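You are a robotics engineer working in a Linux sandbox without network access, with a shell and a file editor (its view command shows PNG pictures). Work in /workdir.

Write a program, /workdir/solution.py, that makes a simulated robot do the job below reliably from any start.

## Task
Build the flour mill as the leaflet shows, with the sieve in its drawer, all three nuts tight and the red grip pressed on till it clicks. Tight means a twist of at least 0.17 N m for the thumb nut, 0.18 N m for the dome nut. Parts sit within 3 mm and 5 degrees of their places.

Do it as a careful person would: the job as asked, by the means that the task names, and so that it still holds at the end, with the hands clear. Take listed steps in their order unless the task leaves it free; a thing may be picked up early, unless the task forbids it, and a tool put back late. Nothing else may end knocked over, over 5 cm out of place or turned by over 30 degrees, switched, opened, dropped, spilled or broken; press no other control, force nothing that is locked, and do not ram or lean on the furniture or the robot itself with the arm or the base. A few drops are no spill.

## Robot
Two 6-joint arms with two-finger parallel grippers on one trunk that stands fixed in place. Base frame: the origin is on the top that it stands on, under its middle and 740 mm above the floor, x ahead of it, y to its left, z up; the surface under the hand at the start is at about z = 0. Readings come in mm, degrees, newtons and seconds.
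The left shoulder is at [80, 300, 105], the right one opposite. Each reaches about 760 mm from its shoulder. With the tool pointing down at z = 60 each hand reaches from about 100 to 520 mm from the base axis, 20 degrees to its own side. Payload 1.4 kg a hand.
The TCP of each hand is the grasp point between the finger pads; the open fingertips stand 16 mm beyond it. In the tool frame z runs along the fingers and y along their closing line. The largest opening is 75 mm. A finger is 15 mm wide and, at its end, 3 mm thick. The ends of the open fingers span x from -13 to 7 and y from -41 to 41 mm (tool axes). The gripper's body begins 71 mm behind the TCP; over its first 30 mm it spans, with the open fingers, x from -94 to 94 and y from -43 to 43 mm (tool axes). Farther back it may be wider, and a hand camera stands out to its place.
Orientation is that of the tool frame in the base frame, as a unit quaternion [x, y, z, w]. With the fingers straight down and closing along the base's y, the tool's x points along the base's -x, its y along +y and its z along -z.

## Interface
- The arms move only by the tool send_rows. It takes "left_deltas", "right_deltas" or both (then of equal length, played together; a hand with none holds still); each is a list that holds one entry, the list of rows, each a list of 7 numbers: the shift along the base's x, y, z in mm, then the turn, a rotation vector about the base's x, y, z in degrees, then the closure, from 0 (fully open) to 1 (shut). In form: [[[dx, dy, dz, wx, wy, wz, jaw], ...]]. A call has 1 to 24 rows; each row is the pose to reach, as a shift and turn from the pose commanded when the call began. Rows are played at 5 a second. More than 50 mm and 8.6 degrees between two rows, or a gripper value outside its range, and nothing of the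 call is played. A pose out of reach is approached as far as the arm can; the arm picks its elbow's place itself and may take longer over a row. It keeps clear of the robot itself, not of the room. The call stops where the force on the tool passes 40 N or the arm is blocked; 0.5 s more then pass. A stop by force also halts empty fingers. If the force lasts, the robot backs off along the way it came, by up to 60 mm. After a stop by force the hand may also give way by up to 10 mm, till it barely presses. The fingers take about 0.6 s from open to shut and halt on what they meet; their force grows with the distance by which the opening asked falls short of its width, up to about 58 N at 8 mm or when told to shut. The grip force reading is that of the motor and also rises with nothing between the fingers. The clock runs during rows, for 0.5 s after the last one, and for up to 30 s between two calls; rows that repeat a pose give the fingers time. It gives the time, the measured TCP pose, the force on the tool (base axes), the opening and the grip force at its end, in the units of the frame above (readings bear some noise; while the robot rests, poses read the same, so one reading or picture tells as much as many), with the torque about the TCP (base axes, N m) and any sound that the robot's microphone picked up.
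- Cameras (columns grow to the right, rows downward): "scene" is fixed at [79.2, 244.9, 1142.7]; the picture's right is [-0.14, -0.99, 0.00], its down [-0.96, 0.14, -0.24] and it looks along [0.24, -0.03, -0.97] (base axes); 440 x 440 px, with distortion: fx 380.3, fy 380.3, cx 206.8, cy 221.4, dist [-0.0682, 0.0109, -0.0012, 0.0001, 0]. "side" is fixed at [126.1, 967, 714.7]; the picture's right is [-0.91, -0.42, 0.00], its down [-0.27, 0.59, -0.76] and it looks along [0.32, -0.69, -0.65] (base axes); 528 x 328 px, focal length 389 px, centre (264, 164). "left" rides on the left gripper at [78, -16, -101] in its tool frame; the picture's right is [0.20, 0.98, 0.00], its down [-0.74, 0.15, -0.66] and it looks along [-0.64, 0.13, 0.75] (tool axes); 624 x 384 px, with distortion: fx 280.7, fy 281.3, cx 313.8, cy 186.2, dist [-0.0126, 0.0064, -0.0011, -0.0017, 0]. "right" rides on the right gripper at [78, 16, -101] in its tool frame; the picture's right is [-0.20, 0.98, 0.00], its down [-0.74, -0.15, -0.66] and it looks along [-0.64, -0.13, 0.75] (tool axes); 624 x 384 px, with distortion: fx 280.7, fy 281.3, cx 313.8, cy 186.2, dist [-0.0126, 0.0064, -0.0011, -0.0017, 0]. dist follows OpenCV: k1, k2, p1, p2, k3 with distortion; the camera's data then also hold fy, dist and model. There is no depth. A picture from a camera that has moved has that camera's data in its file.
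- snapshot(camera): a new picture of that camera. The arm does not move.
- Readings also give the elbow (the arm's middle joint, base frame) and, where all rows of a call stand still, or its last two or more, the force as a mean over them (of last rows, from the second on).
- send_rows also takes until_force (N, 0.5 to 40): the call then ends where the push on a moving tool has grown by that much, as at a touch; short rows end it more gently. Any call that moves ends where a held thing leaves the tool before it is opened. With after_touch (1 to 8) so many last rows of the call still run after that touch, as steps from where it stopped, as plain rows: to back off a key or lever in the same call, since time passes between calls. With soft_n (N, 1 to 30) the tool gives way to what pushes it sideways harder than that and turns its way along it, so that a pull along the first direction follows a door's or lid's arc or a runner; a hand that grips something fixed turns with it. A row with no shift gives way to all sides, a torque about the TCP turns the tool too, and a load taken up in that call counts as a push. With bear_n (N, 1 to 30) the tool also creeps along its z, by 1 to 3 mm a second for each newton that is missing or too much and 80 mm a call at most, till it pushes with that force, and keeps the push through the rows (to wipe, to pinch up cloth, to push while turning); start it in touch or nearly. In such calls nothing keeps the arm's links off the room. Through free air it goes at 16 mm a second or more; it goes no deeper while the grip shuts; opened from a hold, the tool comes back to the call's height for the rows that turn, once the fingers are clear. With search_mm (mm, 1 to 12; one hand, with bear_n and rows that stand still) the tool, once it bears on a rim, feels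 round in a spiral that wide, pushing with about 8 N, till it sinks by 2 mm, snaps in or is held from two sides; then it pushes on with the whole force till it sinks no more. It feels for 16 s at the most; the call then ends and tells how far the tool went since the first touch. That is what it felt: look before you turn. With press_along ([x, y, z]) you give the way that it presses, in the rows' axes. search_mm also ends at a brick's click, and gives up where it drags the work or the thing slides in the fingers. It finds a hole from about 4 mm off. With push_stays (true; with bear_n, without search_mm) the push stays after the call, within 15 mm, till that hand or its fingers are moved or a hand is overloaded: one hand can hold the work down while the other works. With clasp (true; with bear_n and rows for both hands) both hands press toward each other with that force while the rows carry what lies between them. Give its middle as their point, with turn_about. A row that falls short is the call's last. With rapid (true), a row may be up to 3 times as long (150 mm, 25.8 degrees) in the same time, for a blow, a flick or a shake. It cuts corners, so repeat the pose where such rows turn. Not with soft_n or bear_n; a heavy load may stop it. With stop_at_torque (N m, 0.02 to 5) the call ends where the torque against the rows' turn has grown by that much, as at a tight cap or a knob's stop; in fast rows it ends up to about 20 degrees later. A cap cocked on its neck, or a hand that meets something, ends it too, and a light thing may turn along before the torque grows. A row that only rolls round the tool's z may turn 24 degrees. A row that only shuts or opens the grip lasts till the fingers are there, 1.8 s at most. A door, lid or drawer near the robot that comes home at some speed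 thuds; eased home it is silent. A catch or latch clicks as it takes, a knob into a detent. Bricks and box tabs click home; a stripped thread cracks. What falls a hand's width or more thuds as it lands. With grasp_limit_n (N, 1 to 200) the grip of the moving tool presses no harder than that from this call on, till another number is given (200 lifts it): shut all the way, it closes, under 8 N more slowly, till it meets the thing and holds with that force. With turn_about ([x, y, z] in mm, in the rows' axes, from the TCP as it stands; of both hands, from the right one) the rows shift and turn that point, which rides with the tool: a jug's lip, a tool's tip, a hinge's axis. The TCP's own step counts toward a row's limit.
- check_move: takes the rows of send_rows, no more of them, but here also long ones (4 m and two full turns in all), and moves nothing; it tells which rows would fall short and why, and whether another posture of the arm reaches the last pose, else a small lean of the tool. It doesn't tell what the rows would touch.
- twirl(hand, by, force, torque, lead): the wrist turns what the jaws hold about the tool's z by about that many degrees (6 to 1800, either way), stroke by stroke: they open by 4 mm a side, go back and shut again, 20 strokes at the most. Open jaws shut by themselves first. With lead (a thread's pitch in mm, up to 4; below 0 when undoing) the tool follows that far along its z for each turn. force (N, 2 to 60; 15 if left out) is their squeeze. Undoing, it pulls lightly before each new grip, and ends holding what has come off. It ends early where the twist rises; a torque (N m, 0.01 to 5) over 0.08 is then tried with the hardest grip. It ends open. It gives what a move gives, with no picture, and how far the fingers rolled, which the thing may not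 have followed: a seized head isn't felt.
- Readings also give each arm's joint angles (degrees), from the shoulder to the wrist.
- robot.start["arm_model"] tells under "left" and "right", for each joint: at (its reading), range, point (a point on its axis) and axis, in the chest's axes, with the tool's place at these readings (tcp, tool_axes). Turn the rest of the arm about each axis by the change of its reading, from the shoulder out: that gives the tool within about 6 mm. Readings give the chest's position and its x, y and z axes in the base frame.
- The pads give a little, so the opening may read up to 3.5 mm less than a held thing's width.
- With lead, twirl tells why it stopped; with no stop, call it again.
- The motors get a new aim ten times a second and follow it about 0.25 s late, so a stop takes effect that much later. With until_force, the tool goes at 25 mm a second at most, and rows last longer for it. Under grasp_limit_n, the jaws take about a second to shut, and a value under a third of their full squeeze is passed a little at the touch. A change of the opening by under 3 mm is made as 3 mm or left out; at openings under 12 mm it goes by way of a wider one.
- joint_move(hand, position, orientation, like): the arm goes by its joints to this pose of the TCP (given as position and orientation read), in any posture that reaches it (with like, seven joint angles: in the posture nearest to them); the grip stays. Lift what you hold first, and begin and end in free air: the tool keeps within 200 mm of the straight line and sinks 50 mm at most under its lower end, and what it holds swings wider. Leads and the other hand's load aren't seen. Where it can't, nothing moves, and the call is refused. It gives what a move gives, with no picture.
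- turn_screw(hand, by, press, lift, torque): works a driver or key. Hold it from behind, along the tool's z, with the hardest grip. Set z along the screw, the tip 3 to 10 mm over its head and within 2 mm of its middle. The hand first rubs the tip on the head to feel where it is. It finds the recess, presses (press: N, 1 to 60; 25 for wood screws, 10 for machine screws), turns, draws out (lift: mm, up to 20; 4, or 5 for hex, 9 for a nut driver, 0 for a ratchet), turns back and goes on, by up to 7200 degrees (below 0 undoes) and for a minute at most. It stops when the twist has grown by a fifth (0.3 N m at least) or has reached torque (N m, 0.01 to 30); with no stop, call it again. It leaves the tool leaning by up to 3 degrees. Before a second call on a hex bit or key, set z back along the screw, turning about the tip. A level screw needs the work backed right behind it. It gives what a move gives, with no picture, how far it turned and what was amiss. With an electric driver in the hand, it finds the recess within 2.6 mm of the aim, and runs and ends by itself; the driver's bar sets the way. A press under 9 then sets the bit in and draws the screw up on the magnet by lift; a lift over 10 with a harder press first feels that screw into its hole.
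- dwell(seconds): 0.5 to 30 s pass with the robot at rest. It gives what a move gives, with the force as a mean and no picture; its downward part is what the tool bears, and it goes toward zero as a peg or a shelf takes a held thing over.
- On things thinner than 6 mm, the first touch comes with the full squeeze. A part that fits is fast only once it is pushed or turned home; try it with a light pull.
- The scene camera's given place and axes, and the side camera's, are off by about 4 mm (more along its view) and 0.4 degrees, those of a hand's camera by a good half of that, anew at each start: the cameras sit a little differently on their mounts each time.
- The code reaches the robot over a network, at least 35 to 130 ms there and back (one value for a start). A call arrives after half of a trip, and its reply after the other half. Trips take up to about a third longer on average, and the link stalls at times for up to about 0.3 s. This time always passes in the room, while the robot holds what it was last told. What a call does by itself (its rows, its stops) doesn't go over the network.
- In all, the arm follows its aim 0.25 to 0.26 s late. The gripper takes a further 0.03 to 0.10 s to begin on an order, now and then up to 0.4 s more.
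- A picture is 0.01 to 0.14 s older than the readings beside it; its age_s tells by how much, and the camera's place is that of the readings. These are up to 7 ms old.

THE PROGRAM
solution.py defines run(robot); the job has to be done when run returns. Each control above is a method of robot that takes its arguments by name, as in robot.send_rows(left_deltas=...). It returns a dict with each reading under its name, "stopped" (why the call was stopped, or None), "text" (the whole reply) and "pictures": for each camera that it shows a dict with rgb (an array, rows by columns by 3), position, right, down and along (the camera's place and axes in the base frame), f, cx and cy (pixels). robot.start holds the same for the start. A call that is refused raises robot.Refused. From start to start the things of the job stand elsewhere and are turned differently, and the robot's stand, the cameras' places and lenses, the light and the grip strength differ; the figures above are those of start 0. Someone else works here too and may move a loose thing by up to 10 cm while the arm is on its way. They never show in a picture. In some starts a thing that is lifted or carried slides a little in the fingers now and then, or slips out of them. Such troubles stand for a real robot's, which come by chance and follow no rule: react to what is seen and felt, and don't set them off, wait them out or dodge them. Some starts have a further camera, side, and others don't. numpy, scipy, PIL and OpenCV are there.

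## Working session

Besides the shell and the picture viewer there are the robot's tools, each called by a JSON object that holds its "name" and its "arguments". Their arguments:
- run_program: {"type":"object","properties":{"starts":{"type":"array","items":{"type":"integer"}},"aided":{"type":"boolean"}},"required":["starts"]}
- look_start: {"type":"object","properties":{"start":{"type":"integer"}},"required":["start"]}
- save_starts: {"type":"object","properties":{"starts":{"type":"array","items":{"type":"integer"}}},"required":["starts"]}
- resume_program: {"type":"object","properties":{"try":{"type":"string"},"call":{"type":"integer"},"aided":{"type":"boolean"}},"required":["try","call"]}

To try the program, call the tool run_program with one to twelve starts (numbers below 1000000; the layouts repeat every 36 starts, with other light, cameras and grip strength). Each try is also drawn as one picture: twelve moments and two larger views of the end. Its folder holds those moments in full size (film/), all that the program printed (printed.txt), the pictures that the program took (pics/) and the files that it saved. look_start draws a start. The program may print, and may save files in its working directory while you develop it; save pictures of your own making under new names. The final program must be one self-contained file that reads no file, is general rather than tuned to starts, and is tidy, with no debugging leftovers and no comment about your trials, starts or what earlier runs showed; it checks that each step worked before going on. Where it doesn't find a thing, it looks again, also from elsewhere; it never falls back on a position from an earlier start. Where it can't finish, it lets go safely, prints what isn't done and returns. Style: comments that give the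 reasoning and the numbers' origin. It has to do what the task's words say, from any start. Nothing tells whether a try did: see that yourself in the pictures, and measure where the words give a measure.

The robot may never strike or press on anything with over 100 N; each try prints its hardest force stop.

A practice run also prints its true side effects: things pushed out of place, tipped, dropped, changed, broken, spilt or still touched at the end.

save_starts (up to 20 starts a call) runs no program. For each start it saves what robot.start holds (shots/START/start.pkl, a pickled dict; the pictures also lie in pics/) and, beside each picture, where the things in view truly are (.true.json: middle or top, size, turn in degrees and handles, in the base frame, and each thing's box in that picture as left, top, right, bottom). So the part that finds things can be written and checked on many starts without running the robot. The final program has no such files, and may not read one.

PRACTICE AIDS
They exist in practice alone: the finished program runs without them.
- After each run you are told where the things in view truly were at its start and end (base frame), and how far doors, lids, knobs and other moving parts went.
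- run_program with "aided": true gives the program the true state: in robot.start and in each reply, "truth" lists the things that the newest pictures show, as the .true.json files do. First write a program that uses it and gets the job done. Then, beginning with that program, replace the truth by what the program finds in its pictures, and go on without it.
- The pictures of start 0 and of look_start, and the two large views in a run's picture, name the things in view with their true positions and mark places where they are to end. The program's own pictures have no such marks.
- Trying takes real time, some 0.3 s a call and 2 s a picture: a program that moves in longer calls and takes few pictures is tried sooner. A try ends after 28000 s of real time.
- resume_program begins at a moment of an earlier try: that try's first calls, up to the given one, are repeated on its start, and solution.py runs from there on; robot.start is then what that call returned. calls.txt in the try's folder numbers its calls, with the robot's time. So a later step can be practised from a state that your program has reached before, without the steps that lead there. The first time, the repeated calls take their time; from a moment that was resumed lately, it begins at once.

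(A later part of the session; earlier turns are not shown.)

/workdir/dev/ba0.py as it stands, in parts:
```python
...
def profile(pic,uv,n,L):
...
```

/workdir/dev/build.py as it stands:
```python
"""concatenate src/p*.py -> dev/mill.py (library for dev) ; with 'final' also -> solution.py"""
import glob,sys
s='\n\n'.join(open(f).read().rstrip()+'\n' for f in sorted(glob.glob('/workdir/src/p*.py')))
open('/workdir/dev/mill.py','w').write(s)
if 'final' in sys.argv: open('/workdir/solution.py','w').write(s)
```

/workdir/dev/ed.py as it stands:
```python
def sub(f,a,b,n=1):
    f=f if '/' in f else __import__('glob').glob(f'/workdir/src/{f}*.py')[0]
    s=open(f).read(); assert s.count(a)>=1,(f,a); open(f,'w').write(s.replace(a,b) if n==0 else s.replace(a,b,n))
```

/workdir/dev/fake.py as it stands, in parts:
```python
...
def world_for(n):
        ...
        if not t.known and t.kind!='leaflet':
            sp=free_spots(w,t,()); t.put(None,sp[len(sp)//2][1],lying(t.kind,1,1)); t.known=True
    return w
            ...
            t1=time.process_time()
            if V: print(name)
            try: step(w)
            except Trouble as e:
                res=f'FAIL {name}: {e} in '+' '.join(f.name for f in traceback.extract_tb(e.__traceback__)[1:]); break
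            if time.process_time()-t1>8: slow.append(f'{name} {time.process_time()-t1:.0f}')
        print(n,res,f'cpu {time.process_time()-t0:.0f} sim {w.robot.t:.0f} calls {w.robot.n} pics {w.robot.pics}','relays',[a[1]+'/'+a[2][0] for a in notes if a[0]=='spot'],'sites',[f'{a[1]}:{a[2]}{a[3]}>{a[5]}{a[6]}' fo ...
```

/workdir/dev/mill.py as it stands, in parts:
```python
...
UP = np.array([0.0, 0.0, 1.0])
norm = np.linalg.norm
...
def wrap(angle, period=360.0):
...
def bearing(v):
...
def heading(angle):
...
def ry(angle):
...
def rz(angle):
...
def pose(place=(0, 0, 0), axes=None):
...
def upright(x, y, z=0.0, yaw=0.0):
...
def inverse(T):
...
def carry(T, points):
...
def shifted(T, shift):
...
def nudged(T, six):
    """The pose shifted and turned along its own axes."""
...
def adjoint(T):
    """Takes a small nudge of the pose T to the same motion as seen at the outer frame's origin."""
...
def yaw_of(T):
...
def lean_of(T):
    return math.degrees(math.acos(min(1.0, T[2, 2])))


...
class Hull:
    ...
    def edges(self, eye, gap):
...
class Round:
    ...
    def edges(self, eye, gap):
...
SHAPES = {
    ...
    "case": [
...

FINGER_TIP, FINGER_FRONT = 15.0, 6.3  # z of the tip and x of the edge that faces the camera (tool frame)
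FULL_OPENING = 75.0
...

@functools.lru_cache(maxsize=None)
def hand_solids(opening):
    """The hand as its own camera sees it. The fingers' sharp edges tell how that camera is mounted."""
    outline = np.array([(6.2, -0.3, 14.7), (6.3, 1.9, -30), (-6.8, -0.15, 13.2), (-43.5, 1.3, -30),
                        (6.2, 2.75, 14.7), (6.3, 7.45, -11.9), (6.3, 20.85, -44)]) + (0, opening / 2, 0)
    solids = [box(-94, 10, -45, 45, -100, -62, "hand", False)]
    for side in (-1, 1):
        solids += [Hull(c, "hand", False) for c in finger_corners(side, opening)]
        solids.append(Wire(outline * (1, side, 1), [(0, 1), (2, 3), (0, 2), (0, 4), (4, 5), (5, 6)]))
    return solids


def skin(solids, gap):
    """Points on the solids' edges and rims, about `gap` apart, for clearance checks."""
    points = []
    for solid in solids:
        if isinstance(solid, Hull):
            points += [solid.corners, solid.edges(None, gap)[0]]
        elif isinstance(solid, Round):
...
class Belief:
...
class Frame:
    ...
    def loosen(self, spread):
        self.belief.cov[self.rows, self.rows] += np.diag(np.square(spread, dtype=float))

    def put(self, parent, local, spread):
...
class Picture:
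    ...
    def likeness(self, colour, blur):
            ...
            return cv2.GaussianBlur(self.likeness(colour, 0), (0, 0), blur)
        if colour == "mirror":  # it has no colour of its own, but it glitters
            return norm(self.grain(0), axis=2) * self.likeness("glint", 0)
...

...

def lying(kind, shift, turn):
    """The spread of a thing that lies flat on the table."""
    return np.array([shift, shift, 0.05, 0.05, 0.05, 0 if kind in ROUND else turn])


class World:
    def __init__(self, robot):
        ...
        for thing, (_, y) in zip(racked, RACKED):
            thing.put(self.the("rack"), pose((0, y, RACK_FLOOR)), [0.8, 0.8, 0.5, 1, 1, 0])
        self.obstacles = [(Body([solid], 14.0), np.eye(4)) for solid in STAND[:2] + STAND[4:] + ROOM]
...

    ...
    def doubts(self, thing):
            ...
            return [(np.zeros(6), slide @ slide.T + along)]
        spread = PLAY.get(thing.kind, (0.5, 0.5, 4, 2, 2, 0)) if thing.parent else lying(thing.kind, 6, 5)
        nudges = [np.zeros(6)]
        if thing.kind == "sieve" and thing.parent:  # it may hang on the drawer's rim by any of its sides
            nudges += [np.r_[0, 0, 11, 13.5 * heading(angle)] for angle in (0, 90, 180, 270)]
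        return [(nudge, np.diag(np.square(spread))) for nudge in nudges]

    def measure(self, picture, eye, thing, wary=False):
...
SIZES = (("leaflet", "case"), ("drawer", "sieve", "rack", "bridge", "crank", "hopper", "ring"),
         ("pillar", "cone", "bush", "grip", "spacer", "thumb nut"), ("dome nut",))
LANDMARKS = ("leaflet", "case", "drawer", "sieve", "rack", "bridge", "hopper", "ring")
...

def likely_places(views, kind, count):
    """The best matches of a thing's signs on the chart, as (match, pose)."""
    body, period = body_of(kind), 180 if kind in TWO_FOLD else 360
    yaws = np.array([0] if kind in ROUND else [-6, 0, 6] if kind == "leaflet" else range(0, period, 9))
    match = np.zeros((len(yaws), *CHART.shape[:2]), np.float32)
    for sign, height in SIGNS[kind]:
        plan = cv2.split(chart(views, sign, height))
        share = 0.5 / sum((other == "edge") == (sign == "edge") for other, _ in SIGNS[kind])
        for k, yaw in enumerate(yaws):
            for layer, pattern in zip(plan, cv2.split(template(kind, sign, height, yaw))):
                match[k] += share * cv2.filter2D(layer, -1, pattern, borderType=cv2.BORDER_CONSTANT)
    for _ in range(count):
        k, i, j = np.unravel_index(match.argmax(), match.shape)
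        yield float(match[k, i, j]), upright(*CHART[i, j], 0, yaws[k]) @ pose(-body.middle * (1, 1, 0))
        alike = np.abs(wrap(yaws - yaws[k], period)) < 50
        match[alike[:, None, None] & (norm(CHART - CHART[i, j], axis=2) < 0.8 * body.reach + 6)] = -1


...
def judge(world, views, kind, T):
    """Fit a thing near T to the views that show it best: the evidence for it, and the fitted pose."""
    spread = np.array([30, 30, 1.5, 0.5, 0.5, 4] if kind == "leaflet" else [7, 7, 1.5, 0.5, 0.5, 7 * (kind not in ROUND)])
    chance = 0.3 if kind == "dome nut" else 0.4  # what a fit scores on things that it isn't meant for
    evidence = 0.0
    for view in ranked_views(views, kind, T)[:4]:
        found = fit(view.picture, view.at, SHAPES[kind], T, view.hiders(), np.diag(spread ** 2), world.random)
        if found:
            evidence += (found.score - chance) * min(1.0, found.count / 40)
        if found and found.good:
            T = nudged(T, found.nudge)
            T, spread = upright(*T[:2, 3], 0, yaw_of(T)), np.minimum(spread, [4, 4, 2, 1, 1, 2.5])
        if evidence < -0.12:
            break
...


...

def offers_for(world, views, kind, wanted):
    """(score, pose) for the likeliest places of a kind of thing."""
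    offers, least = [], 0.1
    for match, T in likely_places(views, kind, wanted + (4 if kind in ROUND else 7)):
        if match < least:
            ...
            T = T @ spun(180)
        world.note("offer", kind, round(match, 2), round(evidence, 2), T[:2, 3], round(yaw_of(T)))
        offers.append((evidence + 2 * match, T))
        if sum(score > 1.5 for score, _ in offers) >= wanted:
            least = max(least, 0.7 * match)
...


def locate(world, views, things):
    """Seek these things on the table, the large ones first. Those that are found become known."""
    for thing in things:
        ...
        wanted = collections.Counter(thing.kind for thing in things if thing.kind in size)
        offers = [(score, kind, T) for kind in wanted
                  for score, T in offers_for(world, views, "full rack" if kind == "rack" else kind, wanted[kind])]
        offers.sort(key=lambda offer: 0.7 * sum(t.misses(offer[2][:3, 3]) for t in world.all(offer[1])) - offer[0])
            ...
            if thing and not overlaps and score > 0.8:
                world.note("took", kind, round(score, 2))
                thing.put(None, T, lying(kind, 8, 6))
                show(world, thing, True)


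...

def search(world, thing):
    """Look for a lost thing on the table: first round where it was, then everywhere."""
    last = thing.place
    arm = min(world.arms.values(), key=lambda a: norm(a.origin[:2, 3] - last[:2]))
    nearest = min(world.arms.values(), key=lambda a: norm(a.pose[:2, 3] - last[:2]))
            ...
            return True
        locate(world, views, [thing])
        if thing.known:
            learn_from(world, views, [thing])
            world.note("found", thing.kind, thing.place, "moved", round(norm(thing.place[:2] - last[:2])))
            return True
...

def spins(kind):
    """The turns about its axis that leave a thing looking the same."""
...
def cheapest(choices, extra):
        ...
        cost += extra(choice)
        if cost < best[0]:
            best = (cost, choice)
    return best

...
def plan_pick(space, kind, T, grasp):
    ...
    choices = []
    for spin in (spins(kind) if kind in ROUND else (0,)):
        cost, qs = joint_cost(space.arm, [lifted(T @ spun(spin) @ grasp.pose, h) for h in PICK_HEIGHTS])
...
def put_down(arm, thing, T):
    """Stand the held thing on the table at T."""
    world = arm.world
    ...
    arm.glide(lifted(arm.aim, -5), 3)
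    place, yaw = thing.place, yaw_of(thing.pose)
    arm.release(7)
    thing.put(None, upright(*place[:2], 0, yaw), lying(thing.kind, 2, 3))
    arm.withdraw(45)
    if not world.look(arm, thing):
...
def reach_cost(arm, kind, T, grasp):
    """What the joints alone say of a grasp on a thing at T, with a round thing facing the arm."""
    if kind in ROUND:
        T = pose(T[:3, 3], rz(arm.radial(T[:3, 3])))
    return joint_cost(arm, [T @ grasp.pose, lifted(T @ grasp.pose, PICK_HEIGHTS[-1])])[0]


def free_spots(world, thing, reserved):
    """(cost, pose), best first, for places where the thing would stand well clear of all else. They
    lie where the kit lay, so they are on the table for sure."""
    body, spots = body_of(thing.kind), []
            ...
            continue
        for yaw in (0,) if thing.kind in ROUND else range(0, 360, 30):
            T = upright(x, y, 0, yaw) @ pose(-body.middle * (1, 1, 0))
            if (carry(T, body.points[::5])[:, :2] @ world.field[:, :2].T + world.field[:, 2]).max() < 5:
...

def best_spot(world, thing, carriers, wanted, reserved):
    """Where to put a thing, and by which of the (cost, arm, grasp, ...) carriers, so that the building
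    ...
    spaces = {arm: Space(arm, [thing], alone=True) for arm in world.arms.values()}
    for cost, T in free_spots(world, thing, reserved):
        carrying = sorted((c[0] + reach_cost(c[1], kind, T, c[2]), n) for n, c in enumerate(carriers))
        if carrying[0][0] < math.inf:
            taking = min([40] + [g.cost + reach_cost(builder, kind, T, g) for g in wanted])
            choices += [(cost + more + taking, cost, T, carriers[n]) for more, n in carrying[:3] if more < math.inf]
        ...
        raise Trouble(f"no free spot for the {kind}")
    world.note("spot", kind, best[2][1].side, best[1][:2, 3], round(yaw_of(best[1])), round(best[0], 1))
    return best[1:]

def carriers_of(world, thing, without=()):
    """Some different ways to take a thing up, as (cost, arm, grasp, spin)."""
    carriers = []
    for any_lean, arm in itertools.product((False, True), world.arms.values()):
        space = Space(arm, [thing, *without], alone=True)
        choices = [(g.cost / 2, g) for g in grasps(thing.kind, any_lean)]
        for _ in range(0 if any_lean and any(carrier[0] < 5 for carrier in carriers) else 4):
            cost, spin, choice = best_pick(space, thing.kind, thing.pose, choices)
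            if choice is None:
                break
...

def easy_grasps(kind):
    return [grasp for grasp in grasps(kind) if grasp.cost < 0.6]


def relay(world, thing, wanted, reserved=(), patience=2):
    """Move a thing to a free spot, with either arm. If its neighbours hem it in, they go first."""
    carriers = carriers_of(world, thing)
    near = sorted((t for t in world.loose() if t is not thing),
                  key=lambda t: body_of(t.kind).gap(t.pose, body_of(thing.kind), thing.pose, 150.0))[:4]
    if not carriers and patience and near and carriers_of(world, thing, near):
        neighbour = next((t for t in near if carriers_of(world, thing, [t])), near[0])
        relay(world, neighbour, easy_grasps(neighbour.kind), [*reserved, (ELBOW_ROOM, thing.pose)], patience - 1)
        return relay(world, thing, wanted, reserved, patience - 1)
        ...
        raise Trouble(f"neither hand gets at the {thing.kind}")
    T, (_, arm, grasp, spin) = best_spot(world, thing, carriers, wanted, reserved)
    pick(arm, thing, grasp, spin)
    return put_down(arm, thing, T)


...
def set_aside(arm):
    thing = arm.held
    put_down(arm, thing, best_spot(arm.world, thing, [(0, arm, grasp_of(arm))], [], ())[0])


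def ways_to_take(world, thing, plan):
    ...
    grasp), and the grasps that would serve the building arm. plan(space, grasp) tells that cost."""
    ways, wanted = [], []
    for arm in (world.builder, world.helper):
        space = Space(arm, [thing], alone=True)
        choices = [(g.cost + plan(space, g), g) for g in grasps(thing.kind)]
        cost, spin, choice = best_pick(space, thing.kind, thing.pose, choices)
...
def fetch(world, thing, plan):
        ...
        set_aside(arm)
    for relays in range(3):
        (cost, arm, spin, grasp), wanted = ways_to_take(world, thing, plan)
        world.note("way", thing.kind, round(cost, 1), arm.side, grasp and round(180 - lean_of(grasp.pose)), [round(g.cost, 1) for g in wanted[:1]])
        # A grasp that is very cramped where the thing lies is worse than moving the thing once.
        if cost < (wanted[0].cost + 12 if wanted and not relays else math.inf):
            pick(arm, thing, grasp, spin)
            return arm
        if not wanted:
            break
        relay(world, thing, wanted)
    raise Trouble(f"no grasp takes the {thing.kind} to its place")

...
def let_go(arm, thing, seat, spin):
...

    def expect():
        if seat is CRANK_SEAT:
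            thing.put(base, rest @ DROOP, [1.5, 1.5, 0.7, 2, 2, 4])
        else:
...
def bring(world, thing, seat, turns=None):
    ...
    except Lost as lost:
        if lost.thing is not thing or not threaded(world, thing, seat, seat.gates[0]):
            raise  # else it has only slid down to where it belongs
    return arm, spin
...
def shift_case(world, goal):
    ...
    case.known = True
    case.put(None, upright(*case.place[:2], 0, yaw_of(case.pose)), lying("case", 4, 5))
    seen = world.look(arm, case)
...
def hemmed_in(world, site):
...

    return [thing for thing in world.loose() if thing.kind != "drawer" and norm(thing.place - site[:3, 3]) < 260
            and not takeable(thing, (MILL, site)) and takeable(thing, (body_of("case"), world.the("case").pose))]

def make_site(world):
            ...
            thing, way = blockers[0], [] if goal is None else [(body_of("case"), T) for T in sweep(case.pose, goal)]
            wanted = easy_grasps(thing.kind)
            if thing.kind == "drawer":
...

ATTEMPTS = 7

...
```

```bash
cd /workdir; export PYTHONPATH=$PYTHONPATH:/workdir/tmp:/workdir/dev:/workdir/src OMP_NUM_THREADS=1; cp -r src old/src_1510; cat > tmp/e1.py <<'EOF'
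from ed import sub
sub('p10','''    return math.degrees(math.acos(min(1.0, T[2, 2])))''','''    return math.degrees(math.acos(np.clip(T[2, 2], -1, 1)))''')
sub('p20','''FINGER_TIP, FINGER_FRONT =''','''# How a part may come to rest after a fall: the angle of its axis from the upright, as its shape gives
# it, and the point and the width at which it can then be taken.
Fall = collections.namedtuple("Fall", "kind lean point width")
FALLS = [Fall(kind, lean, point, width) for kind, leans, point, width in (
    ("shaft", (92.5,), (0, 0, 70), 11.4), ("pillar", (90,), (0, 0, 55), 17.0), ("cone", (114, 180), (0, 0, 6), 35.4),
    ("ring", (90, 180), (0, 0, 14), 60.0), ("hopper", (72.4,), (0, -42.3, 42), 3.5),
    ("hopper", (72.4,), (0, 42.3, 42), 3.5), ("hopper", (180,), (0, 0, 3), 66.0), ("thumb nut", (90,), (0, 0, 7), 24.0),
    ("bush", (90, 57.7, 180), (0, 0, 13.5), 28.0), ("spacer", (90,), (0, 0, 5.5), 26.0),
    ("dome nut", (90, 180), (0, 0, 8), 25.0), ("grip", (79.6, 180), (0, 0, 27), 31.6)) for lean in leans]

FINGER_TIP, FINGER_FRONT =''')
sub('p30','''        self.belief.cov[self.rows, self.rows] += np.diag(np.square(spread, dtype=float))
''','''        """Add doubt: a sigma for each of the frame's errors, or nudges of one sigma each as columns."""
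        nudges = np.diag(spread) if np.ndim(spread) == 1 else spread
        self.belief.cov[self.rows, self.rows] += nudges @ nudges.T
''')
sub('p60','''def lying(kind, shift, turn):
    """The spread of a thing that lies flat on the table."""
    return np.array([shift, shift, 0.05, 0.05, 0.05, 0 if kind in ROUND else turn])
''','''def rests(kind):
    """The angles at which a thing can rest on the table; the shaft is too slim to stand."""
    return [0] * (kind != "shaft") + list(dict.fromkeys(fall.lean for fall in FALLS if fall.kind == kind))


def rest_of(kind, T):
    return min([0, *rests(kind)], key=lambda lean: abs(lean - lean_of(T)))


@functools.lru_cache(maxsize=None)
def resting(kind, lean):
    """The pose of a thing on the table that is tipped about its y axis, with its middle over the origin."""
    body, T = body_of(kind), pose(axes=ry(lean))
    return shifted(T, -np.r_[carry(T, body.middle)[:2], carry(T, body.points)[:, 2].min()])


def laid(kind, T):
    """The pose in which a thing that is nearly at T rests on the table."""
    x, y, _ = carry(T, body_of(kind).middle)
    return upright(x, y, 0, bearing(T[:3, 1]) - 90) @ resting(kind, rest_of(kind, T))


def lying(kind, shift, turn, lean=0):
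    """The spread, as nudges of one sigma each, of a thing that rests on the table."""
    if lean in (0, 180):
        return np.diag([shift, shift, 0.05, 0.05, 0.05, 0 if kind in ROUND else turn])
    T = resting(kind, lean)
    tip = 0.3 if kind in TALL else 3
    return adjoint(inverse(T)) @ pose_spread((shift, shift, 0.4), (0, tip, turn), carry(T, body_of(kind).middle))


def lay(thing, T, shift, turn):
    thing.put(None, laid(thing.kind, T), lying(thing.kind, shift, turn, rest_of(thing.kind, T)))


def fallen(thing):
    """The angle at which a thing lies on the table, 0 if it stands or is not on the table."""
    return 0 if thing.parent else rest_of(thing.kind, thing.pose)
''')
sub('p60','''        spread = PLAY.get(thing.kind, (0.5, 0.5, 4, 2, 2, 0)) if thing.parent else lying(thing.kind, 6, 5)
        nudges = [np.zeros(6)]
        if thing.kind == "sieve" and thing.parent:  # it may hang on the drawer's rim by any of its sides
            nudges += [np.r_[0, 0, 11, 13.5 * heading(angle)] for angle in (0, 90, 180, 270)]
        return [(nudge, np.diag(np.square(spread))) for nudge in nudges]
''','''        if not thing.parent:
            spread = lying(thing.kind, 6, 12 if fallen(thing) else 5, fallen(thing))
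            return [(np.zeros(6), spread @ spread.T)]
        nudges = [np.zeros(6)]
        if thing.kind == "sieve":  # it may hang on the drawer's rim by any of its sides
            nudges += [np.r_[0, 0, 11, 13.5 * heading(angle)] for angle in (0, 90, 180, 270)]
        return [(nudge, np.diag(np.square(PLAY.get(thing.kind, (0.5, 0.5, 4, 2, 2, 0))))) for nudge in nudges]
''')
sub('p40','''        if colour == "mirror":  # it''','''        if colour in ("mirror", "steel"):  # it''')
# finding
sub('p62','''         ("pillar", "cone", "bush", "grip", "spacer", "thumb nut"), ("dome nut",))''','''         ("pillar", "cone", "bush", "grip", "spacer", "thumb nut"), ("shaft", "dome nut"))''')
sub('p62','''@functools.lru_cache(maxsize=None)
def template(kind, sign, height, yaw):
    """A small chart of a sign, round the thing's middle. Colours count against it just outside it."""
    body = body_of(kind)
    n, T = int(body.reach / CELL) + 6, spun(yaw) @ pose(-body.middle * (1, 1, 0))
    if sign == "edge":
        points, tangents = (np.vstack(e) for e in zip(*(s.edges(UP * 1e4, 1.0) for s in SHAPES[kind] if s.drawn)))
        level = (np.abs(points[:, 2] - height) < 2) & (np.abs(tangents[:, 2]) < 0.1)
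        x, y, _ = T[:3, :3] @ tangents[level].T
        grain = np.zeros((2 * n + 1, 2 * n + 1, 2), np.float32)
        np.add.at(grain, tuple((carry(T, points[level])[:, :2] / CELL + n).round().astype(int).T),
                  np.c_[x * x - y * y, -2 * x * y] / level.sum())
''','''def signs(kind, lean):
    if not lean:
        return SIGNS[kind]
    top = carry(resting(kind, lean), body_of(kind).points)[:, 2].max()
    return (SHAPES[kind][0].colour, 0.7 * top), ("edge", top if lean == 180 else 0.7 * top)


@functools.lru_cache(maxsize=None)
def template(kind, lean, sign, height, yaw):
    """A small chart of a sign, round the thing's middle. Colours count against it just outside it."""
    n, T = int(body_of(kind).reach / CELL) + 6, spun(yaw) @ resting(kind, lean)
    if sign == "edge":
        eye = carry(inverse(T), UP * 1e4)
        points, tangents = (np.vstack(e) for e in zip(*(s.edges(eye, 1.0) for s in SHAPES[kind] if s.drawn)))
        points, tangents = carry(T, points), tangents @ T[:3, :3].T
        band, slope = (2, 0.1) if lean in (0, 180) else (0.6 * height, 0.6)  # on its side, few edges are level
        level = (np.abs(points[:, 2] - height) < band) & (np.abs(tangents[:, 2]) < slope)
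        x, y, _ = tangents[level].T
        grain = np.zeros((2 * n + 1, 2 * n + 1, 2), np.float32)
        np.add.at(grain, tuple((points[level, :2] / CELL + n).round().astype(int).T),
                  np.c_[x * x - y * y, -2 * x * y] / level.sum())
''')
sub('p62','''def likely_places(views, kind, count):
    """The best matches of a thing's signs on the chart, as (match, pose)."""
    body, period = body_of(kind), 180 if kind in TWO_FOLD else 360
    yaws = np.array([0] if kind in ROUND else [-6, 0, 6] if kind == "leaflet" else range(0, period, 9))
    match = np.zeros((len(yaws), *CHART.shape[:2]), np.float32)
    for sign, height in SIGNS[kind]:
        plan = cv2.split(chart(views, sign, height))
        share = 0.5 / sum((other == "edge") == (sign == "edge") for other, _ in SIGNS[kind])
        for k, yaw in enumerate(yaws):
            for layer, pattern in zip(plan, cv2.split(template(kind, sign, height, yaw))):
                match[k] += share * cv2.filter2D(layer, -1, pattern, borderType=cv2.BORDER_CONSTANT)
    for _ in range(count):
        k, i, j = np.unravel_index(match.argmax(), match.shape)
        yield float(match[k, i, j]), upright(*CHART[i, j], 0, yaws[k]) @ pose(-body.middle * (1, 1, 0))
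''','''def likely_places(views, kind, lean, count):
    """The best matches of a thing's signs on the chart, as (match, pose)."""
    body, period = body_of(kind), 180 if kind in TWO_FOLD else 360
    alike = kind in ROUND and lean in (0, 180)
    yaws = np.array([0] if alike else [-6, 0, 6] if kind == "leaflet" else range(0, period, 9))
    match = np.zeros((len(yaws), *CHART.shape[:2]), np.float32)
    for sign, height in signs(kind, lean):
        plan = cv2.split(chart(views, sign, height))
        share = 0.5 / sum((other == "edge") == (sign == "edge") for other, _ in signs(kind, lean))
        for k, yaw in enumerate(yaws):
            for layer, pattern in zip(plan, cv2.split(template(kind, lean, sign, height, yaw))):
                match[k] += share * cv2.filter2D(layer, -1, pattern, borderType=cv2.BORDER_CONSTANT)
    for _ in range(count):
        k, i, j = np.unravel_index(match.argmax(), match.shape)
        yield float(match[k, i, j]), upright(*CHART[i, j], 0, yaws[k]) @ resting(kind, lean)
''')
sub('p62','''        alike = np.abs(wrap(yaws - yaws[k], period)) < 50
        match[alike[:, None, None]''','''        near = np.abs(wrap(yaws - yaws[k], period)) < 50
        match[near[:, None, None]''')
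sub('p62','''    spread = np.array([30, 30, 1.5, 0.5, 0.5, 4] if kind == "leaflet" else [7, 7, 1.5, 0.5, 0.5, 7 * (kind not in ROUND)])
    chance = 0.3 if kind == "dome nut" else 0.4  # what a fit scores on things that it isn't meant for
    evidence = 0.0
    for view in ranked_views(views, kind, T)[:4]:
        found = fit(view.picture, view.at, SHAPES[kind], T, view.hiders(), np.diag(spread ** 2), world.random)
        if found:
            evidence += (found.score - chance) * min(1.0, found.count / 40)
        if found and found.good:
            T = nudged(T, found.nudge)
            T, spread = upright(*T[:2, 3], 0, yaw_of(T)), np.minimum(spread, [4, 4, 2, 1, 1, 2.5])
''','''    lean, camera = rest_of(kind, T), np.diag(np.square([1.5, 1.5, 1.5, 0.5, 0.5, 0]))
    spread = lying(kind, 30, 4) if kind == "leaflet" else lying(kind, 7, 15 if lean and kind not in TALL else 7, lean)
    chance = 0.3 if kind == "dome nut" else 0.4  # what a fit scores on things that it isn't meant for
    evidence = 0.0
    for view in ranked_views(views, kind, T)[:4]:
        found = fit(view.picture, view.at, SHAPES[kind], T, view.hiders(), spread @ spread.T + camera, world.random)
        if found:
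            evidence += (found.score - chance) * min(1.0, found.count / 40)
        if found and found.good:
            T, spread = laid(kind, nudged(T, found.nudge)), lying(kind, 4, 8 if lean else 2.5, lean)
''')
sub('p62','''def offers_for(world, views, kind, wanted):
    """(score, pose) for the likeliest places of a kind of thing."""
    offers, least = [], 0.1
    for match, T in likely_places(views, kind, wanted + (4 if kind in ROUND else 7)):''','''def offers_for(world, views, kind, lean, wanted):
    """(score, pose) for the likeliest places of a kind of thing that rests at this angle."""
    offers, least = [], 0.1
    for match, T in likely_places(views, kind, lean, wanted + (4 if kind in ROUND and not lean else 7)):''')
sub('p62','''        world.note("offer", kind, round(match''','''        world.note("offer", kind, lean, round(match''')
sub('p62','''        if sum(score > 1.5 for score, _ in offers) >= wanted:''','''        if sum(score > 1.5 for score, _ in offers) >= wanted:''')
sub('p62','''def locate(world, views, things):
    """Seek these things on the table, the large ones first. Those that are found become known."""''','''def locate(world, views, things, any_way_up=False):
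    """Seek these things on the table, the large ones first. Those that are found become known."""''')
sub('p62','''        offers = [(score, kind, T) for kind in wanted
                  for score, T in offers_for(world, views, "full rack" if kind == "rack" else kind, wanted[kind])]''','''        offers = [(score - 0.1 * bool(lean), kind, T) for kind, count in wanted.items()
                  for lean in (rests(kind) if any_way_up else [0])
                  for score, T in offers_for(world, views, "full rack" if kind == "rack" else kind, lean, count)]''')
sub('p62','''                world.note("took", kind, round(score, 2))
                thing.put(None, T, lying(kind, 8, 6))''','''                world.note("took", kind, round(score, 2), rest_of(kind, T))
                lay(thing, T, 8, 6)''')
sub('p64','''def search(world, thing):
    """Look for a lost thing on the table: first round where it was, then everywhere."""
    last = thing.place
''','''def close_views(world, thing):
    """Views from two sides, near enough to tell which way up a thing lies."""
    body, views = body_of(thing.kind), []
    top = carry(thing.pose, body.middle) * (1, 1, 0) + UP * min(2 * body.reach, 75)
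    for arm in sorted(world.arms.values(), key=lambda a: abs(norm((top - a.origin[:3, 3])[:2]) - 330)):
        for turn in (-55, 55):
            for height, lean, share in ((25, 15, 1), (60, 25, 0.7), (110, 35, 0.4)):
                q = arm.joints_for(leaning(top + UP * height, arm.radial(top) + turn * share, lean))
                if joint_room(q) > 2 and Space(arm, alone=True).gap(q, arm.width, arm.load()) > 12:
                    world.other(arm).park()
                    arm.go(q)
                    views.append(View(world, arm))
                    break
        if views:
            break
    return views


def search(world, thing):
    """Look for a lost thing on the table: first round where it was, then everywhere."""
    last, rack = thing.place, world.the("rack")
    for kind, y in RACKED:
        if kind == thing.kind and not thing.known and norm(carry(inverse(rack.pose), last)[:2] - (0, y)) < 10:
            in_rack(thing, rack, y)  # it may have slid back into its hole
            thing.known = True
''')
sub('p64','''        locate(world, views, [thing])
        if thing.known:
''','''        locate(world, views, [thing], any_way_up=True)
        if thing.known and rests(thing.kind) != [0]:
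            views += close_views(world, thing)
            learn_from(world, views[-2:], [t for t in world.things if t is not thing])
            locate(world, views, [thing], any_way_up=True)
        if thing.known:
''')
sub('p64','''"moved", round(norm(thing.place[:2] - last[:2])))''','''"moved", round(norm(thing.place[:2] - last[:2])), "lean", fallen(thing))''')
sub('p60','''            thing.put(self.the("rack"), pose((0, y, RACK_FLOOR)), [0.8, 0.8, 0.5, 1, 1, 0])''','''            in_rack(thing, self.the("rack"), y)''')
sub('p60','''def fallen(thing):''','''def in_rack(thing, rack, y):
    thing.put(rack, pose((0, y, RACK_FLOOR)), [0.8, 0.8, 0.5, 1, 1, 0])


def fallen(thing):''')
# handling
sub('p70','''def spins(kind):''','''@functools.lru_cache(maxsize=None)
def grasps_across(kind, lean, end):
    """Grasps on a part that has fallen and rests at `lean`, with which the hand can roll it on to `end`
    and still be clear of the table."""
    T, found = resting(kind, lean), []
    for fall in (fall for fall in FALLS if (fall.kind, fall.lean) == (kind, lean)):
        x, y, z = carry(T, fall.point)
        fingers = fingers_body(round(opened(fall.width, 8)))
        for yaw, tilt in itertools.product((0, 180), range(-50, 56, 5)):
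            G = inverse(T) @ leaning(np.array([x, y, max(1.8, z - 7)]), yaw, tilt)
            palm, tips = (min(carry(resting(kind, at) @ G, body.points)[:, 2].min() for at in (lean, end))
                          for body in (PALM, fingers))
            if palm > 6 and tips > 1 and all(b.gap(G, body_of(kind), np.eye(4), 2.0) > 1 for b in (PALM, fingers)):
                found.append(Grasp(G, fall.width, abs(tilt) / 20 + gap_cost(palm) / 2))
    return found


def spins(kind):''')
sub('p70','''    for spin in (spins(kind) if kind in ROUND else (0,)):''','''    for spin in spins(kind) if kind in ROUND and abs(T[2, 2]) > 0.995 else (0,):''')
sub('p70','''    """Stand the held thing on the table at T."""''','''    """Set the held thing down at T. If that is somewhat tilted, it settles as the fingers open."""''')
sub('p70','''    place, yaw = thing.place, yaw_of(thing.pose)
    arm.release(7)
    thing.put(None, upright(*place[:2], 0, yaw), lying(thing.kind, 2, 3))
''','''    left, unrest = thing.pose, abs(lean_of(T) - rest_of(thing.kind, T))
    arm.release(7)
    lay(thing, left, 2 + unrest / 8, 3 + unrest / 4)
''')
sub('p75','''    if kind in ROUND:
        T = pose(T[:3, 3], rz(arm.radial(T[:3, 3])))
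    return joint_cost(arm, [T @ grasp.pose, lifted(T @ grasp.pose, PICK_HEIGHTS[-1])])[0]


def free_spots(world, thing, reserved):
    """(cost, pose), best first, for places where the thing would stand well clear of all else. They
    lie where the kit lay, so they are on the table for sure."""''','''    poses = [T @ grasp.pose]
    if kind in ROUND and T[2, 2] > 0.995:
        poses = [upright(*T[:3, 3], arm.radial(T[:3, 3]) + turn) @ grasp.pose for turn in (0, 100, -100, 180)]
    costs = (joint_cost(arm, [at, lifted(at, PICK_HEIGHTS[-1])])[0] for at in poses)
    return next((cost for cost in costs if cost < math.inf), math.inf)


def free_spots(world, thing, reserved, lean):
    """(cost, pose), best first, for places where the thing, tipped by that angle, would be well clear
    of all else. They lie where the kit lay, so they are on the table for sure."""''')
sub('p75','''        for yaw in (0,) if thing.kind in ROUND else range(0, 360, 30):
            T = upright(x, y, 0, yaw) @ pose(-body.middle * (1, 1, 0))''','''        for yaw in (0,) if thing.kind in ROUND and not lean else range(0, 360, 30):
            T = upright(x, y, 0, yaw) @ resting(thing.kind, lean)''')
sub('p75','''def best_spot(world, thing, carriers, wanted, reserved):''','''def best_spot(world, thing, carriers, wanted, reserved, lean):''')
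sub('p75','''    for cost, T in free_spots(world, thing, reserved):''','''    for cost, T in free_spots(world, thing, reserved, lean):''')
sub('p75','''            taking = min([40] + [g.cost + reach_cost(builder, kind, T, g) for g in wanted])''','''            taking = min([40] + [g.cost + reach_cost(builder, kind, T, g) for g in wanted]) if wanted else 0''')
sub('p75','''        if cost < best[0]:
            cost += min(40, best_pick(spaces[builder], kind, T, [(g.cost, g) for g in wanted])[0])
            best = (cost, T @ spun(spin), carrier) if cost < best[0] else best''','''        if cost < best[0] and wanted:
            cost += min(40, best_pick(spaces[builder], kind, T, [(g.cost, g) for g in wanted])[0])
        if cost < best[0]:
            best = (cost, T @ spun(spin), carrier)''')
sub('p75','''round(yaw_of(best[1])), round(best[0], 1))''','''round(bearing(best[1][:3, 1]) - 90), round(best[0], 1), "lean", lean)''')
sub('p75','''def carriers_of(world, thing, without=()):
    """Some different ways to take a thing up, as (cost, arm, grasp, spin)."""
    carriers = []
    for any_lean, arm in itertools.product((False, True), world.arms.values()):
        space = Space(arm, [thing, *without], alone=True)
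        choices = [(g.cost / 2, g) for g in grasps(thing.kind, any_lean)]
        for _ in range(0 if any_lean and any(carrier[0] < 5 for carrier in carriers) else 4):''','''def carriers_of(world, thing, end, without=()):
    """Some different ways to take a thing up and have it end at that angle, as (cost, arm, grasp, spin)."""
    kind, carriers = thing.kind, []
    tiers = [grasps_across(kind, fallen(thing), end)] if fallen(thing) else [grasps(kind), grasps(kind, any_lean=True)]
    for tier, arm in itertools.product(tiers, world.arms.values()):
        space = Space(arm, [thing, *without], alone=True)
        choices = [(g.cost / 2, g) for g in tier]
        for _ in range(0 if tier is not tiers[0] and any(carrier[0] < 5 for carrier in carriers) else 4):''')
sub('p75','''            cost, spin, choice = best_pick(space, thing.kind, thing.pose, choices)
            if choice is None:''','''            cost, spin, choice = best_pick(space, kind, thing.pose, choices)
            if choice is None:''')
sub('p75','''def easy_grasps(kind):
    return [grasp for grasp in grasps(kind) if grasp.cost < 0.6]
''','''def easy_grasps(thing):
    return [grasp for grasp in grasps(thing.kind) if grasp.cost < 0.6 and not fallen(thing)]
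''')
sub('p75','''    carriers = carriers_of(world, thing)
''','''    lean = fallen(thing)
    carriers = carriers_of(world, thing, lean)
''')
sub('p75','''carriers_of(world, thing, near):
        neighbour = next((t for t in near if carriers_of(world, thing, [t])), near[0])
        relay(world, neighbour, easy_grasps(neighbour.kind),''','''carriers_of(world, thing, lean, near):
        neighbour = next((t for t in near if carriers_of(world, thing, lean, [t])), near[0])
        relay(world, neighbour, easy_grasps(neighbour),''')
sub('p75','''    T, (_, arm, grasp, spin) = best_spot(world, thing, carriers, wanted, reserved)
    pick(arm, thing, grasp, spin)
    return put_down(arm, thing, T)
''','''    T, (_, arm, grasp, spin) = best_spot(world, thing, carriers, wanted, reserved, lean)
    pick(arm, thing, grasp, spin)
    return put_down(arm, thing, T)


def roll_over(world, thing):
    """Bring a part that has fallen a step nearer to standing. Near the table the hand can tip by 80
    degrees in all, so a part that is upside down goes onto its side first, and one that is let go within
    two thirds of the angle at which it would topple settles by itself."""
    kind, lean = thing.kind, fallen(thing)
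    foot, side = SHAPES[kind][0].profile[1, 0], rests(kind)[1]
    topples = math.degrees(math.atan2(foot, body_of(kind).middle[2]))
    ends = [end for end in (0, 8, 16, 24, 32) if end < topples * 2 / 3] if lean < 180 else [side, 92, 100, 108]
    for end in ends:
        carriers = carriers_of(world, thing, end)
        if carriers:
            T, (_, arm, grasp, spin) = best_spot(world, thing, carriers, [], (), end)
            pick(arm, thing, grasp, spin)
            return put_down(arm, thing, T)
    # No hand gets at it from the side that it takes to roll it, so it is first laid another way round.
    return relay(world, thing, [grasp._replace(cost=grasp.cost + end / 8) for end in ends
                                for grasp in grasps_across(kind, lean, end)])
''')
sub('p75','''    thing = arm.held
    put_down(arm, thing, best_spot(arm.world, thing, [(0, arm, grasp_of(arm))], [], ())[0])
''','''    """Put the held thing on the table: standing if the grasp lets it, else lying."""
    thing, grasp = arm.held, grasp_of(arm)
    for lean in [*rests(thing.kind), 0]:
        tool = resting(thing.kind, lean) @ grasp.pose
        if carry(tool, PALM.points)[:, 2].min() > 3 and tool[2, 2] < 0:
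            return put_down(arm, thing, best_spot(arm.world, thing, [(0, arm, grasp)], [], (), lean)[0])
    raise Trouble(f"the {thing.kind} can't be put down as it is held")
''')
sub('p75','''    ways, wanted = [], []
    for arm in (world.builder, world.helper):
        space = Space(arm, [thing], alone=True)
        choices = [(g.cost + plan(space, g), g) for g in grasps(thing.kind)]''','''    ways, wanted, usable = [], [], grasps(thing.kind)
    if fallen(thing):  # only a long part leaves the hand room to take it straight from lying to its place
        usable = grasps_across(thing.kind, fallen(thing), 0) if thing.kind in TALL else []
    for arm in (world.builder, world.helper):
        space = Space(arm, [thing], alone=True)
        choices = [(g.cost + plan(space, g), g) for g in usable]''')
sub('p75','''    for relays in range(3):
        (cost, arm, spin, grasp), wanted = ways_to_take(world, thing, plan)''','''    moves = 0
    for _ in range(7):
        (cost, arm, spin, grasp), wanted = ways_to_take(world, thing, plan)''')
sub('p75','''        if cost < (wanted[0].cost + 12 if wanted and not relays else math.inf):
            pick(arm, thing, grasp, spin)
            return arm
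        if not wanted:
            break
        relay(world, thing, wanted)
''','''        if cost < (wanted[0].cost + 12 if wanted and not moves else math.inf):
            pick(arm, thing, grasp, spin)
            return arm
        if wanted and moves < 3:
            relay(world, thing, wanted)
            moves += 1
        elif fallen(thing) and thing.kind != "shaft":
            roll_over(world, thing)
        else:
            break
''')
sub('p90','''            wanted = easy_grasps(thing.kind)''','''            wanted = easy_grasps(thing)''')
sub('p90','''    case.put(None, upright(*case.place[:2], 0, yaw_of(case.pose)), lying("case", 4, 5))''','''    lay(case, case.pose, 4, 5)''')
sub('p90','''for thing in world.loose() if thing.kind != "drawer" and norm(thing.place - site[:3, 3]) < 260
            and not takeable''','''for thing in world.loose() if thing.kind != "drawer" and norm(thing.place - site[:3, 3]) < 260
            and not fallen(thing) and not takeable''')
sub('p80','''    def expect():
''','''    def expect():
        thing.known = True
''')
sub('p80','''        expect()
        thing.known = True
        return True''','''        expect()
        return True''')
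sub('p80','''        if lost.thing is not thing or not threaded(world, thing, seat, seat.gates[0]):
            raise  # else it has only slid down to where it belongs''','''        if lost.thing is not thing or not threaded(world, thing, seat, seat.gates[0] + 20):
            raise  # else it may only have slid down to where it belongs''')
sub('p95','ATTEMPTS = 7','ATTEMPTS = 9')
EOF
python tmp/e1.py && python dev/build.py && sed -i 's/try: step(w)$/try: insist(w,step)/; s/free_spots(w,t,());/free_spots(w,t,(),0);/' dev/fake.py && cat > tmp/t1.py <<'EOF'
import sys; sys.path.insert(0,'/workdir/dev')
from mill import *
np.set_printoptions(precision=1,suppress=True,linewidth=170)
for kind in dict.fromkeys(f.kind for f in FALLS):
    for lean in rests(kind):
        if not lean: continue
        ends=(0,8,16,24,32) if lean<180 else (rests(kind)[1],92,100,108)
        out=[]
        for end in ends:
            gs=grasps_across(kind,lean,end)
            def d(g):
                T=resting(kind,lean)@g.pose; return f"{'+' if T[1,1]>0 else '~'}{round(math.degrees(math.atan2(T[0,2],-T[2,2]))*(1 if T[1,1]>0 else -1))}"
            out.append(f"{end}:"+','.join(dict.fromkeys(d(g) for g in gs)))
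        print(kind,lean,len(grasps_across(kind,lean,lean)),' | '.join(out))
EOF
python tmp/t1.py
```

```text
shaft 92.5 34 0:+-35,+-30,+-25,+-20,~25,~30,~35,~40,~45 | 8:+-35,+-30,+-25,+-20,+-15,~15,~20,~25,~30,~35,~40,~45 | 16:+-35,+-30,+-25,+-20,+-15,+-10,+-5,~10,~15,~20,~25,~30,~35,~40,~45 | 24:+-35,+-30,+-25,+-20,+-15,+-10,+-5,+0,~5,~10,~15,~20,~25,~30,~35,~40,~45 | 32:+-35,+-30,+-25,+-20,+-15,+-10,+-5,+0,+5,~0,~5,~10,~15,~20,~25,~30,~35,~40,~45
pillar 90 34 0:+-35,+-30,+-25,~30,~35,~40,~45 | 8:+-35,+-30,+-25,+-20,~20,~25,~30,~35,~40,~45 | 16:+-35,+-30,+-25,+-20,+-15,+-10,~15,~20,~25,~30,~35,~40,~45 | 24:+-35,+-30,+-25,+-20,+-15,+-10,+-5,~10,~15,~20,~25,~30,~35,~40,~45 | 32:+-35,+-30,+-25,+-20,+-15,+-10,+-5,+0,+5,~0,~5,~10,~15,~20,~25,~30,~35,~40,~45
cone 114 38 0: | 8: | 16: | 24:~50 | 32:+-40,+-35,~40,~45,~50
cone 180 38 114:+-40,+-35,+-30,+-25,+-20,+-15,~25,~30,~35,~40,~45,~50 | 92:+-40,~45,~50 | 100:+-40,+-35,+-30,~40,~45,~50 | 108:+-40,+-35,+-30,+-25,~30,~35,~40,~45,~50
ring 90 42 0:+-45,+-40,~50,~55 | 8:+-45,+-40,+-35,~40,~45,~50,~55 | 16:+-45,+-40,+-35,+-30,+-25,~30,~35,~40,~45,~50,~55 | 24:+-45,+-40,+-35,+-30,+-25,+-20,+-15,~20,~25,~30,~35,~40,~45,~50,~55 | 32:+-45,+-40,+-35,+-30,+-25,+-20,+-15,+-10,+-5,~15,~20,~25,~30,~35,~40,~45,~50,~55
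ring 180 36 90:+-40,+-35,~45 | 92:+-40,+-35,~40,~45 | 100:+-40,+-35,+-30,+-25,~35,~40,~45 | 108:+-40,+-35,+-30,+-25,+-20,+-15,~25,~30,~35,~40,~45
hopper 72.4 22 0:+-50,+-45,+-40,+-35,+-30,+-25,+-20,+-15,~50,~55 | 8:+-50,+-45,+-40,+-35,+-30,+-25,+-20,+-15,+-10,~50,~55 | 16:+-50,+-45,+-40,+-35,+-30,+-25,+-20,+-15,+-10,~50,~55 | 24:+-50,+-45,+-40,+-35,+-30,+-25,+-20,+-15,+-10,~50,~55 | 32:+-50,+-45,+-40,+-35,+-30,+-25,+-20,+-15,+-10,~50,~55
hopper 180 44 72.4: | 92:+-50,+-45,+-40,+-35,+-30,~35,~40,~45,~50,~55 | 100:+-50,+-45,+-40,+-35,+-30,+-25,+-20,~25,~30,~35,~40,~45,~50,~55 | 108:+-50,+-45,+-40,+-35,+-30,+-25,+-20,+-15,+-10,~15,~20,~25,~30,~35,~40,~45,~50,~55
thumb nut 90 36 0: | 8:+-40,+-35,~45 | 16:+-40,+-35,+-30,~35,~40,~45 | 24:+-40,+-35,+-30,+-25,+-20,~30,~35,~40,~45 | 32:+-40,+-35,+-30,+-25,+-20,+-15,+-10,~20,~25,~30,~35,~40,~45
bush 90 36 0:+-40 | 8:+-40,+-35,~40,~45 | 16:+-40,+-35,+-30,+-25,~35,~40,~45 | 24:+-40,+-35,+-30,+-25,+-20,~25,~30,~35,~40,~45 | 32:+-40,+-35,+-30,+-25,+-20,+-15,+-10,~20,~25,~30,~35,~40,~45
bush 57.7 38 0:+-40,+-35,+-30,+-25,+-20,+-15,+-10,~20,~25,~30,~35,~40,~45,~50 | 8:+-40,+-35,+-30,+-25,+-20,+-15,+-10,+-5,~10,~15,~20,~25,~30,~35,~40,~45,~50 | 16:+-40,+-35,+-30,+-25,+-20,+-15,+-10,+-5,+0,+5,~5,~10,~15,~20,~25,~30,~35,~40,~45,~50 | 24:+-40,+-35,+-30,+-25,+-20,+-15,+-10,+-5,+0,+5,+10,+15,~-5,~0,~5,~10,~15,~20,~25,~30,~35,~40,~45,~50 | 32:+-40,+-35,+-30,+-25,+-20,+-15,+-10,+-5,+0,+5,+10,+15,+20,~-15,~-10,~-5,~0,~5,~10,~15,~20,~25,~30,~35,~40,~45,~50
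bush 180 34 90: | 92: | 100:+-35,+-30,~40,~45 | 108:+-35,+-30,+-25,~30,~35,~40,~45
spacer 90 36 0: | 8:+-40,~45 | 16:+-40,+-35,+-30,~35,~40,~45 | 24:+-40,+-35,+-30,+-25,+-20,~30,~35,~40,~45 | 32:+-40,+-35,+-30,+-25,+-20,+-15,+-10,~20,~25,~30,~35,~40,~45
dome nut 90 36 0: | 8:+-40,+-35,~45 | 16:+-40,+-35,+-30,+-25,~35,~40,~45 | 24:+-40,+-35,+-30,+-25,+-20,~30,~35,~40,~45 | 32:+-40,+-35,+-30,+-25,+-20,+-15,+-10,~20,~25,~30,~35,~40,~45
dome nut 180 38 90:~50 | 92:+-40,~50 | 100:+-40,+-35,+-30,~40,~45,~50 | 108:+-40,+-35,+-30,+-25,~35,~40,~45,~50
grip 79.6 38 0:+-40,+-35,+-30,+-25,~35,~40,~45,~50 | 8:+-40,+-35,+-30,+-25,+-20,~25,~30,~35,~40,~45,~50 | 16:+-40,+-35,+-30,+-25,+-20,+-15,+-10,~20,~25,~30,~35,~40,~45,~50 | 24:+-40,+-35,+-30,+-25,+-20,+-15,+-10,+-5,~10,~15,~20,~25,~30,~35,~40,~45,~50 | 32:+-40,+-35,+-30,+-25,+-20,+-15,+-10,+-5,+0,+5,~0,~5,~10,~15,~20,~25,~30,~35,~40,~45,~50
grip 180 34 79.6: | 92:~45 | 100:+-35,+-30,~40,~45 | 108:+-35,+-30,+-25,~30,~35,~40,~45
```

```bash
cd /workdir; export PYTHONPATH=$PYTHONPATH:/workdir/tmp:/workdir/dev:/workdir/src OMP_NUM_THREADS=1; cat > tmp/e2.py <<'EOF'
from ed import sub
sub('p75','''    degrees in all, so a part that is upside down goes onto its side first, and one that is let go within
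    two thirds of the angle at which it would topple settles by itself."""''','''    degrees in all, so a part that is upside down goes onto its side first, and one that is let go within
    three quarters of the angle at which it would topple settles by itself."""''')
sub('p75','''    ends = [end for end in (0, 8, 16, 24, 32) if end < topples * 2 / 3] if lean < 180 else [side, 92, 100, 108]
''','''    ends = range(0, math.ceil(min(0.75 * topples, min(rests(kind)[1:]) / 2)), 8) if lean < 180 else (side, 100, 108)
''')
EOF
python tmp/e2.py; python dev/build.py
python - <<'EOF'
s=open('/workdir/dev/fake.py').read()
s=s.replace("""            if V: print(name)
""","""            if V: print(name)
            th=getattr(step,'keywords',{}).get('thing') or (w.the('grip') if name=='the grip' else None)
            if '-f' in sys.argv and th and rests(th.kind)!=[0]:
                rg=np.random.default_rng(n*100+len(notes)); ls=[l for l in rests(th.kind) if l]; l=ls[rg.integers(len(ls))]
                sp=Space(w.builder,[th],alone=True)
                for _ in range(500):
                    T=upright(rg.uniform(150,480),rg.uniform(-200,450),0,rg.uniform(0,360))@resting(th.kind,l)
                    if sp.gap_of(body_of(th.kind),T,20)>3: break
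                lay(th,T,1,1); k0=len(notes)
                try: insist(w,step); r='ok'
                except Trouble as e: r='FAIL '+str(e)
                print('  ',name,l,T[:2,3],round(bearing(T[:3,1])-90),r,f'cpu {time.process_time()-t1:.0f}',[f'{a[2][0]}{a[-1]}' if a[0]=='spot' else str(a[1]) for a in notes[k0:] if a[0] in('spot','TROUBLE')],[a[3:5] for a in notes[k0:] if a[0]=='way'][-1:],flush=True)
                if r!='ok':
                    for a in w.arms.values(): a.held=None
                    seat=getattr(step,'keywords',{}).get('seat')
                    if seat: th.put(w.the(seat.on),seated(seat,0,seat.thread),np.ones(6))
                continue
""")
open('/workdir/dev/fake.py','w').write(s)
EOF
(timeout 560 python dev/fake.py 1 -f > tmp/f1.txt 2>&1 & timeout 560 python dev/fake.py 3 -f > tmp/f2.txt 2>&1; wait); grep -v "^Trying" tmp/f1.txt tmp/f2.txt | cut -c1-260
```

```text
tmp/f1.txt:   the shaft 92.5 [196.1 263.8] -96 ok cpu 14 [] [('left', 67)]
tmp/f1.txt:   the cone 180 [317.2 264.8] 0 ok cpu 35 ['l114', 'l114', 'l32'] [('left', 45)]
tmp/f1.txt:   the ring 180 [188.4  92.5] 45 ok cpu 75 ['l90', 'r16'] [('left', 50)]
tmp/f1.txt:   the hopper 72.4 [270.2 454.8] -52 ok cpu 46 ['l0'] [('left', 35)]
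tmp/f1.txt:   the pillar 90 [ 449.  -167.4] -156 ok cpu 5 [] [('right', 55)]
tmp/f1.txt:   the pillar 90 [ 224.4 -141.9] -66 ok cpu 4 [] [('right', 65)]
tmp/f1.txt:   the thumb nut 90 [345.8 236.2] -161 ok cpu 9 ['l8'] [('left', 30)]
tmp/f1.txt:   the thumb nut 90 [251.2 248.3] 73 ok cpu 8 ['l8'] [('left', 30)]
tmp/f1.txt:   the bush 57.7 [270.  331.9] 8 ok cpu 6 ['l0'] [('left', 30)]
tmp/f1.txt:   the spacer 90 [390.8 423.2] -34 ok cpu 6 ['l24'] [('left', 30)]
tmp/f1.txt:   the dome nut 90 [298.4 280.7] 16 ok cpu 3 ['l16'] [('left', 35)]
tmp/f1.txt:   the grip 79.6 [436.7 416.7] -52 ok cpu 3 ['l16'] [('left', 35)]
tmp/f1.txt:1 OK cpu 300 sim 1343 calls 756 pics 300 relays ['sieve/l', 'drawer/l', 'cone/l', 'cone/l', 'cone/l', 'ring/l', 'ring/r', 'hopper/l', 'thumb nut/l', 'thumb nut/l', 'bush/l', 'spacer/l', 'dome nut/l', 'grip/l'] sites ['7.7:[422.9  28. ]-97>[390.9  60
tmp/f2.txt:   the shaft 92.5 [236.9 296.3] -255 ok cpu 4 [] [('left', 67)]
tmp/f2.txt:   the cone 114 [401.9 437. ] -7 ok cpu 38 ['l114', 'r32'] [('left', 45)]
tmp/f2.txt:   the ring 90 [468.5  -9.1] -243 FAIL neither hand gets at the ring cpu 14 ['neither hand gets at the ring', 'neither hand gets at the ring', 'neither hand gets at the ring', 'neither hand gets at the ring', 'neither hand gets at the ring', 'neithe
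tmp/f2.txt:   the hopper 72.4 [350.  324.4] -123 ok cpu 96 ['l0'] [('left', 30)]
tmp/f2.txt:   the pillar 90 [263.8  81.3] 70 ok cpu 19 ['neither hand gets at the pillar', 'neither hand gets at the pillar', 'l90'] [('left', 65)]
tmp/f2.txt:   the pillar 90 [170.4 458.5] -97 ok cpu 10 ['l90'] [('left', 60)]
tmp/f2.txt:   the thumb nut 90 [225.8  46.7] -81 ok cpu 8 ['r8'] [('left', 30)]
tmp/f2.txt:   the thumb nut 90 [ 334.3 -166.1] -111 ok cpu 20 ['l0', 'l90', 'r16'] [('left', 30)]
tmp/f2.txt:   the bush 57.7 [ 364.6 -131. ] -28 ok cpu 3 ['r0'] [('left', 30)]
tmp/f2.txt:   the spacer 90 [409.7 443.9] 7 ok cpu 3 ['l40'] [('left', 30)]
tmp/f2.txt:   the dome nut 180 [270.7 422.2] -96 ok cpu 16 ['l90', 'l90', 'l8'] [('left', 35)]
tmp/f2.txt:   the grip 79.6 [ 157.4 -165.1] -101 ok cpu 14 ['l79.6', 'r0'] [('left', 35)]
tmp/f2.txt:3 OK cpu 291 sim 1473 calls 814 pics 307 relays ['dome nut/l', 'cone/l', 'cone/r', 'hopper/l', 'pillar/l', 'pillar/l', 'thumb nut/r', 'spacer/l', 'thumb nut/l', 'thumb nut/r', 'bush/r', 'spacer/l', 'dome nut/l', 'dome nut/l', 'dome nut/l', 'grip/l',
```

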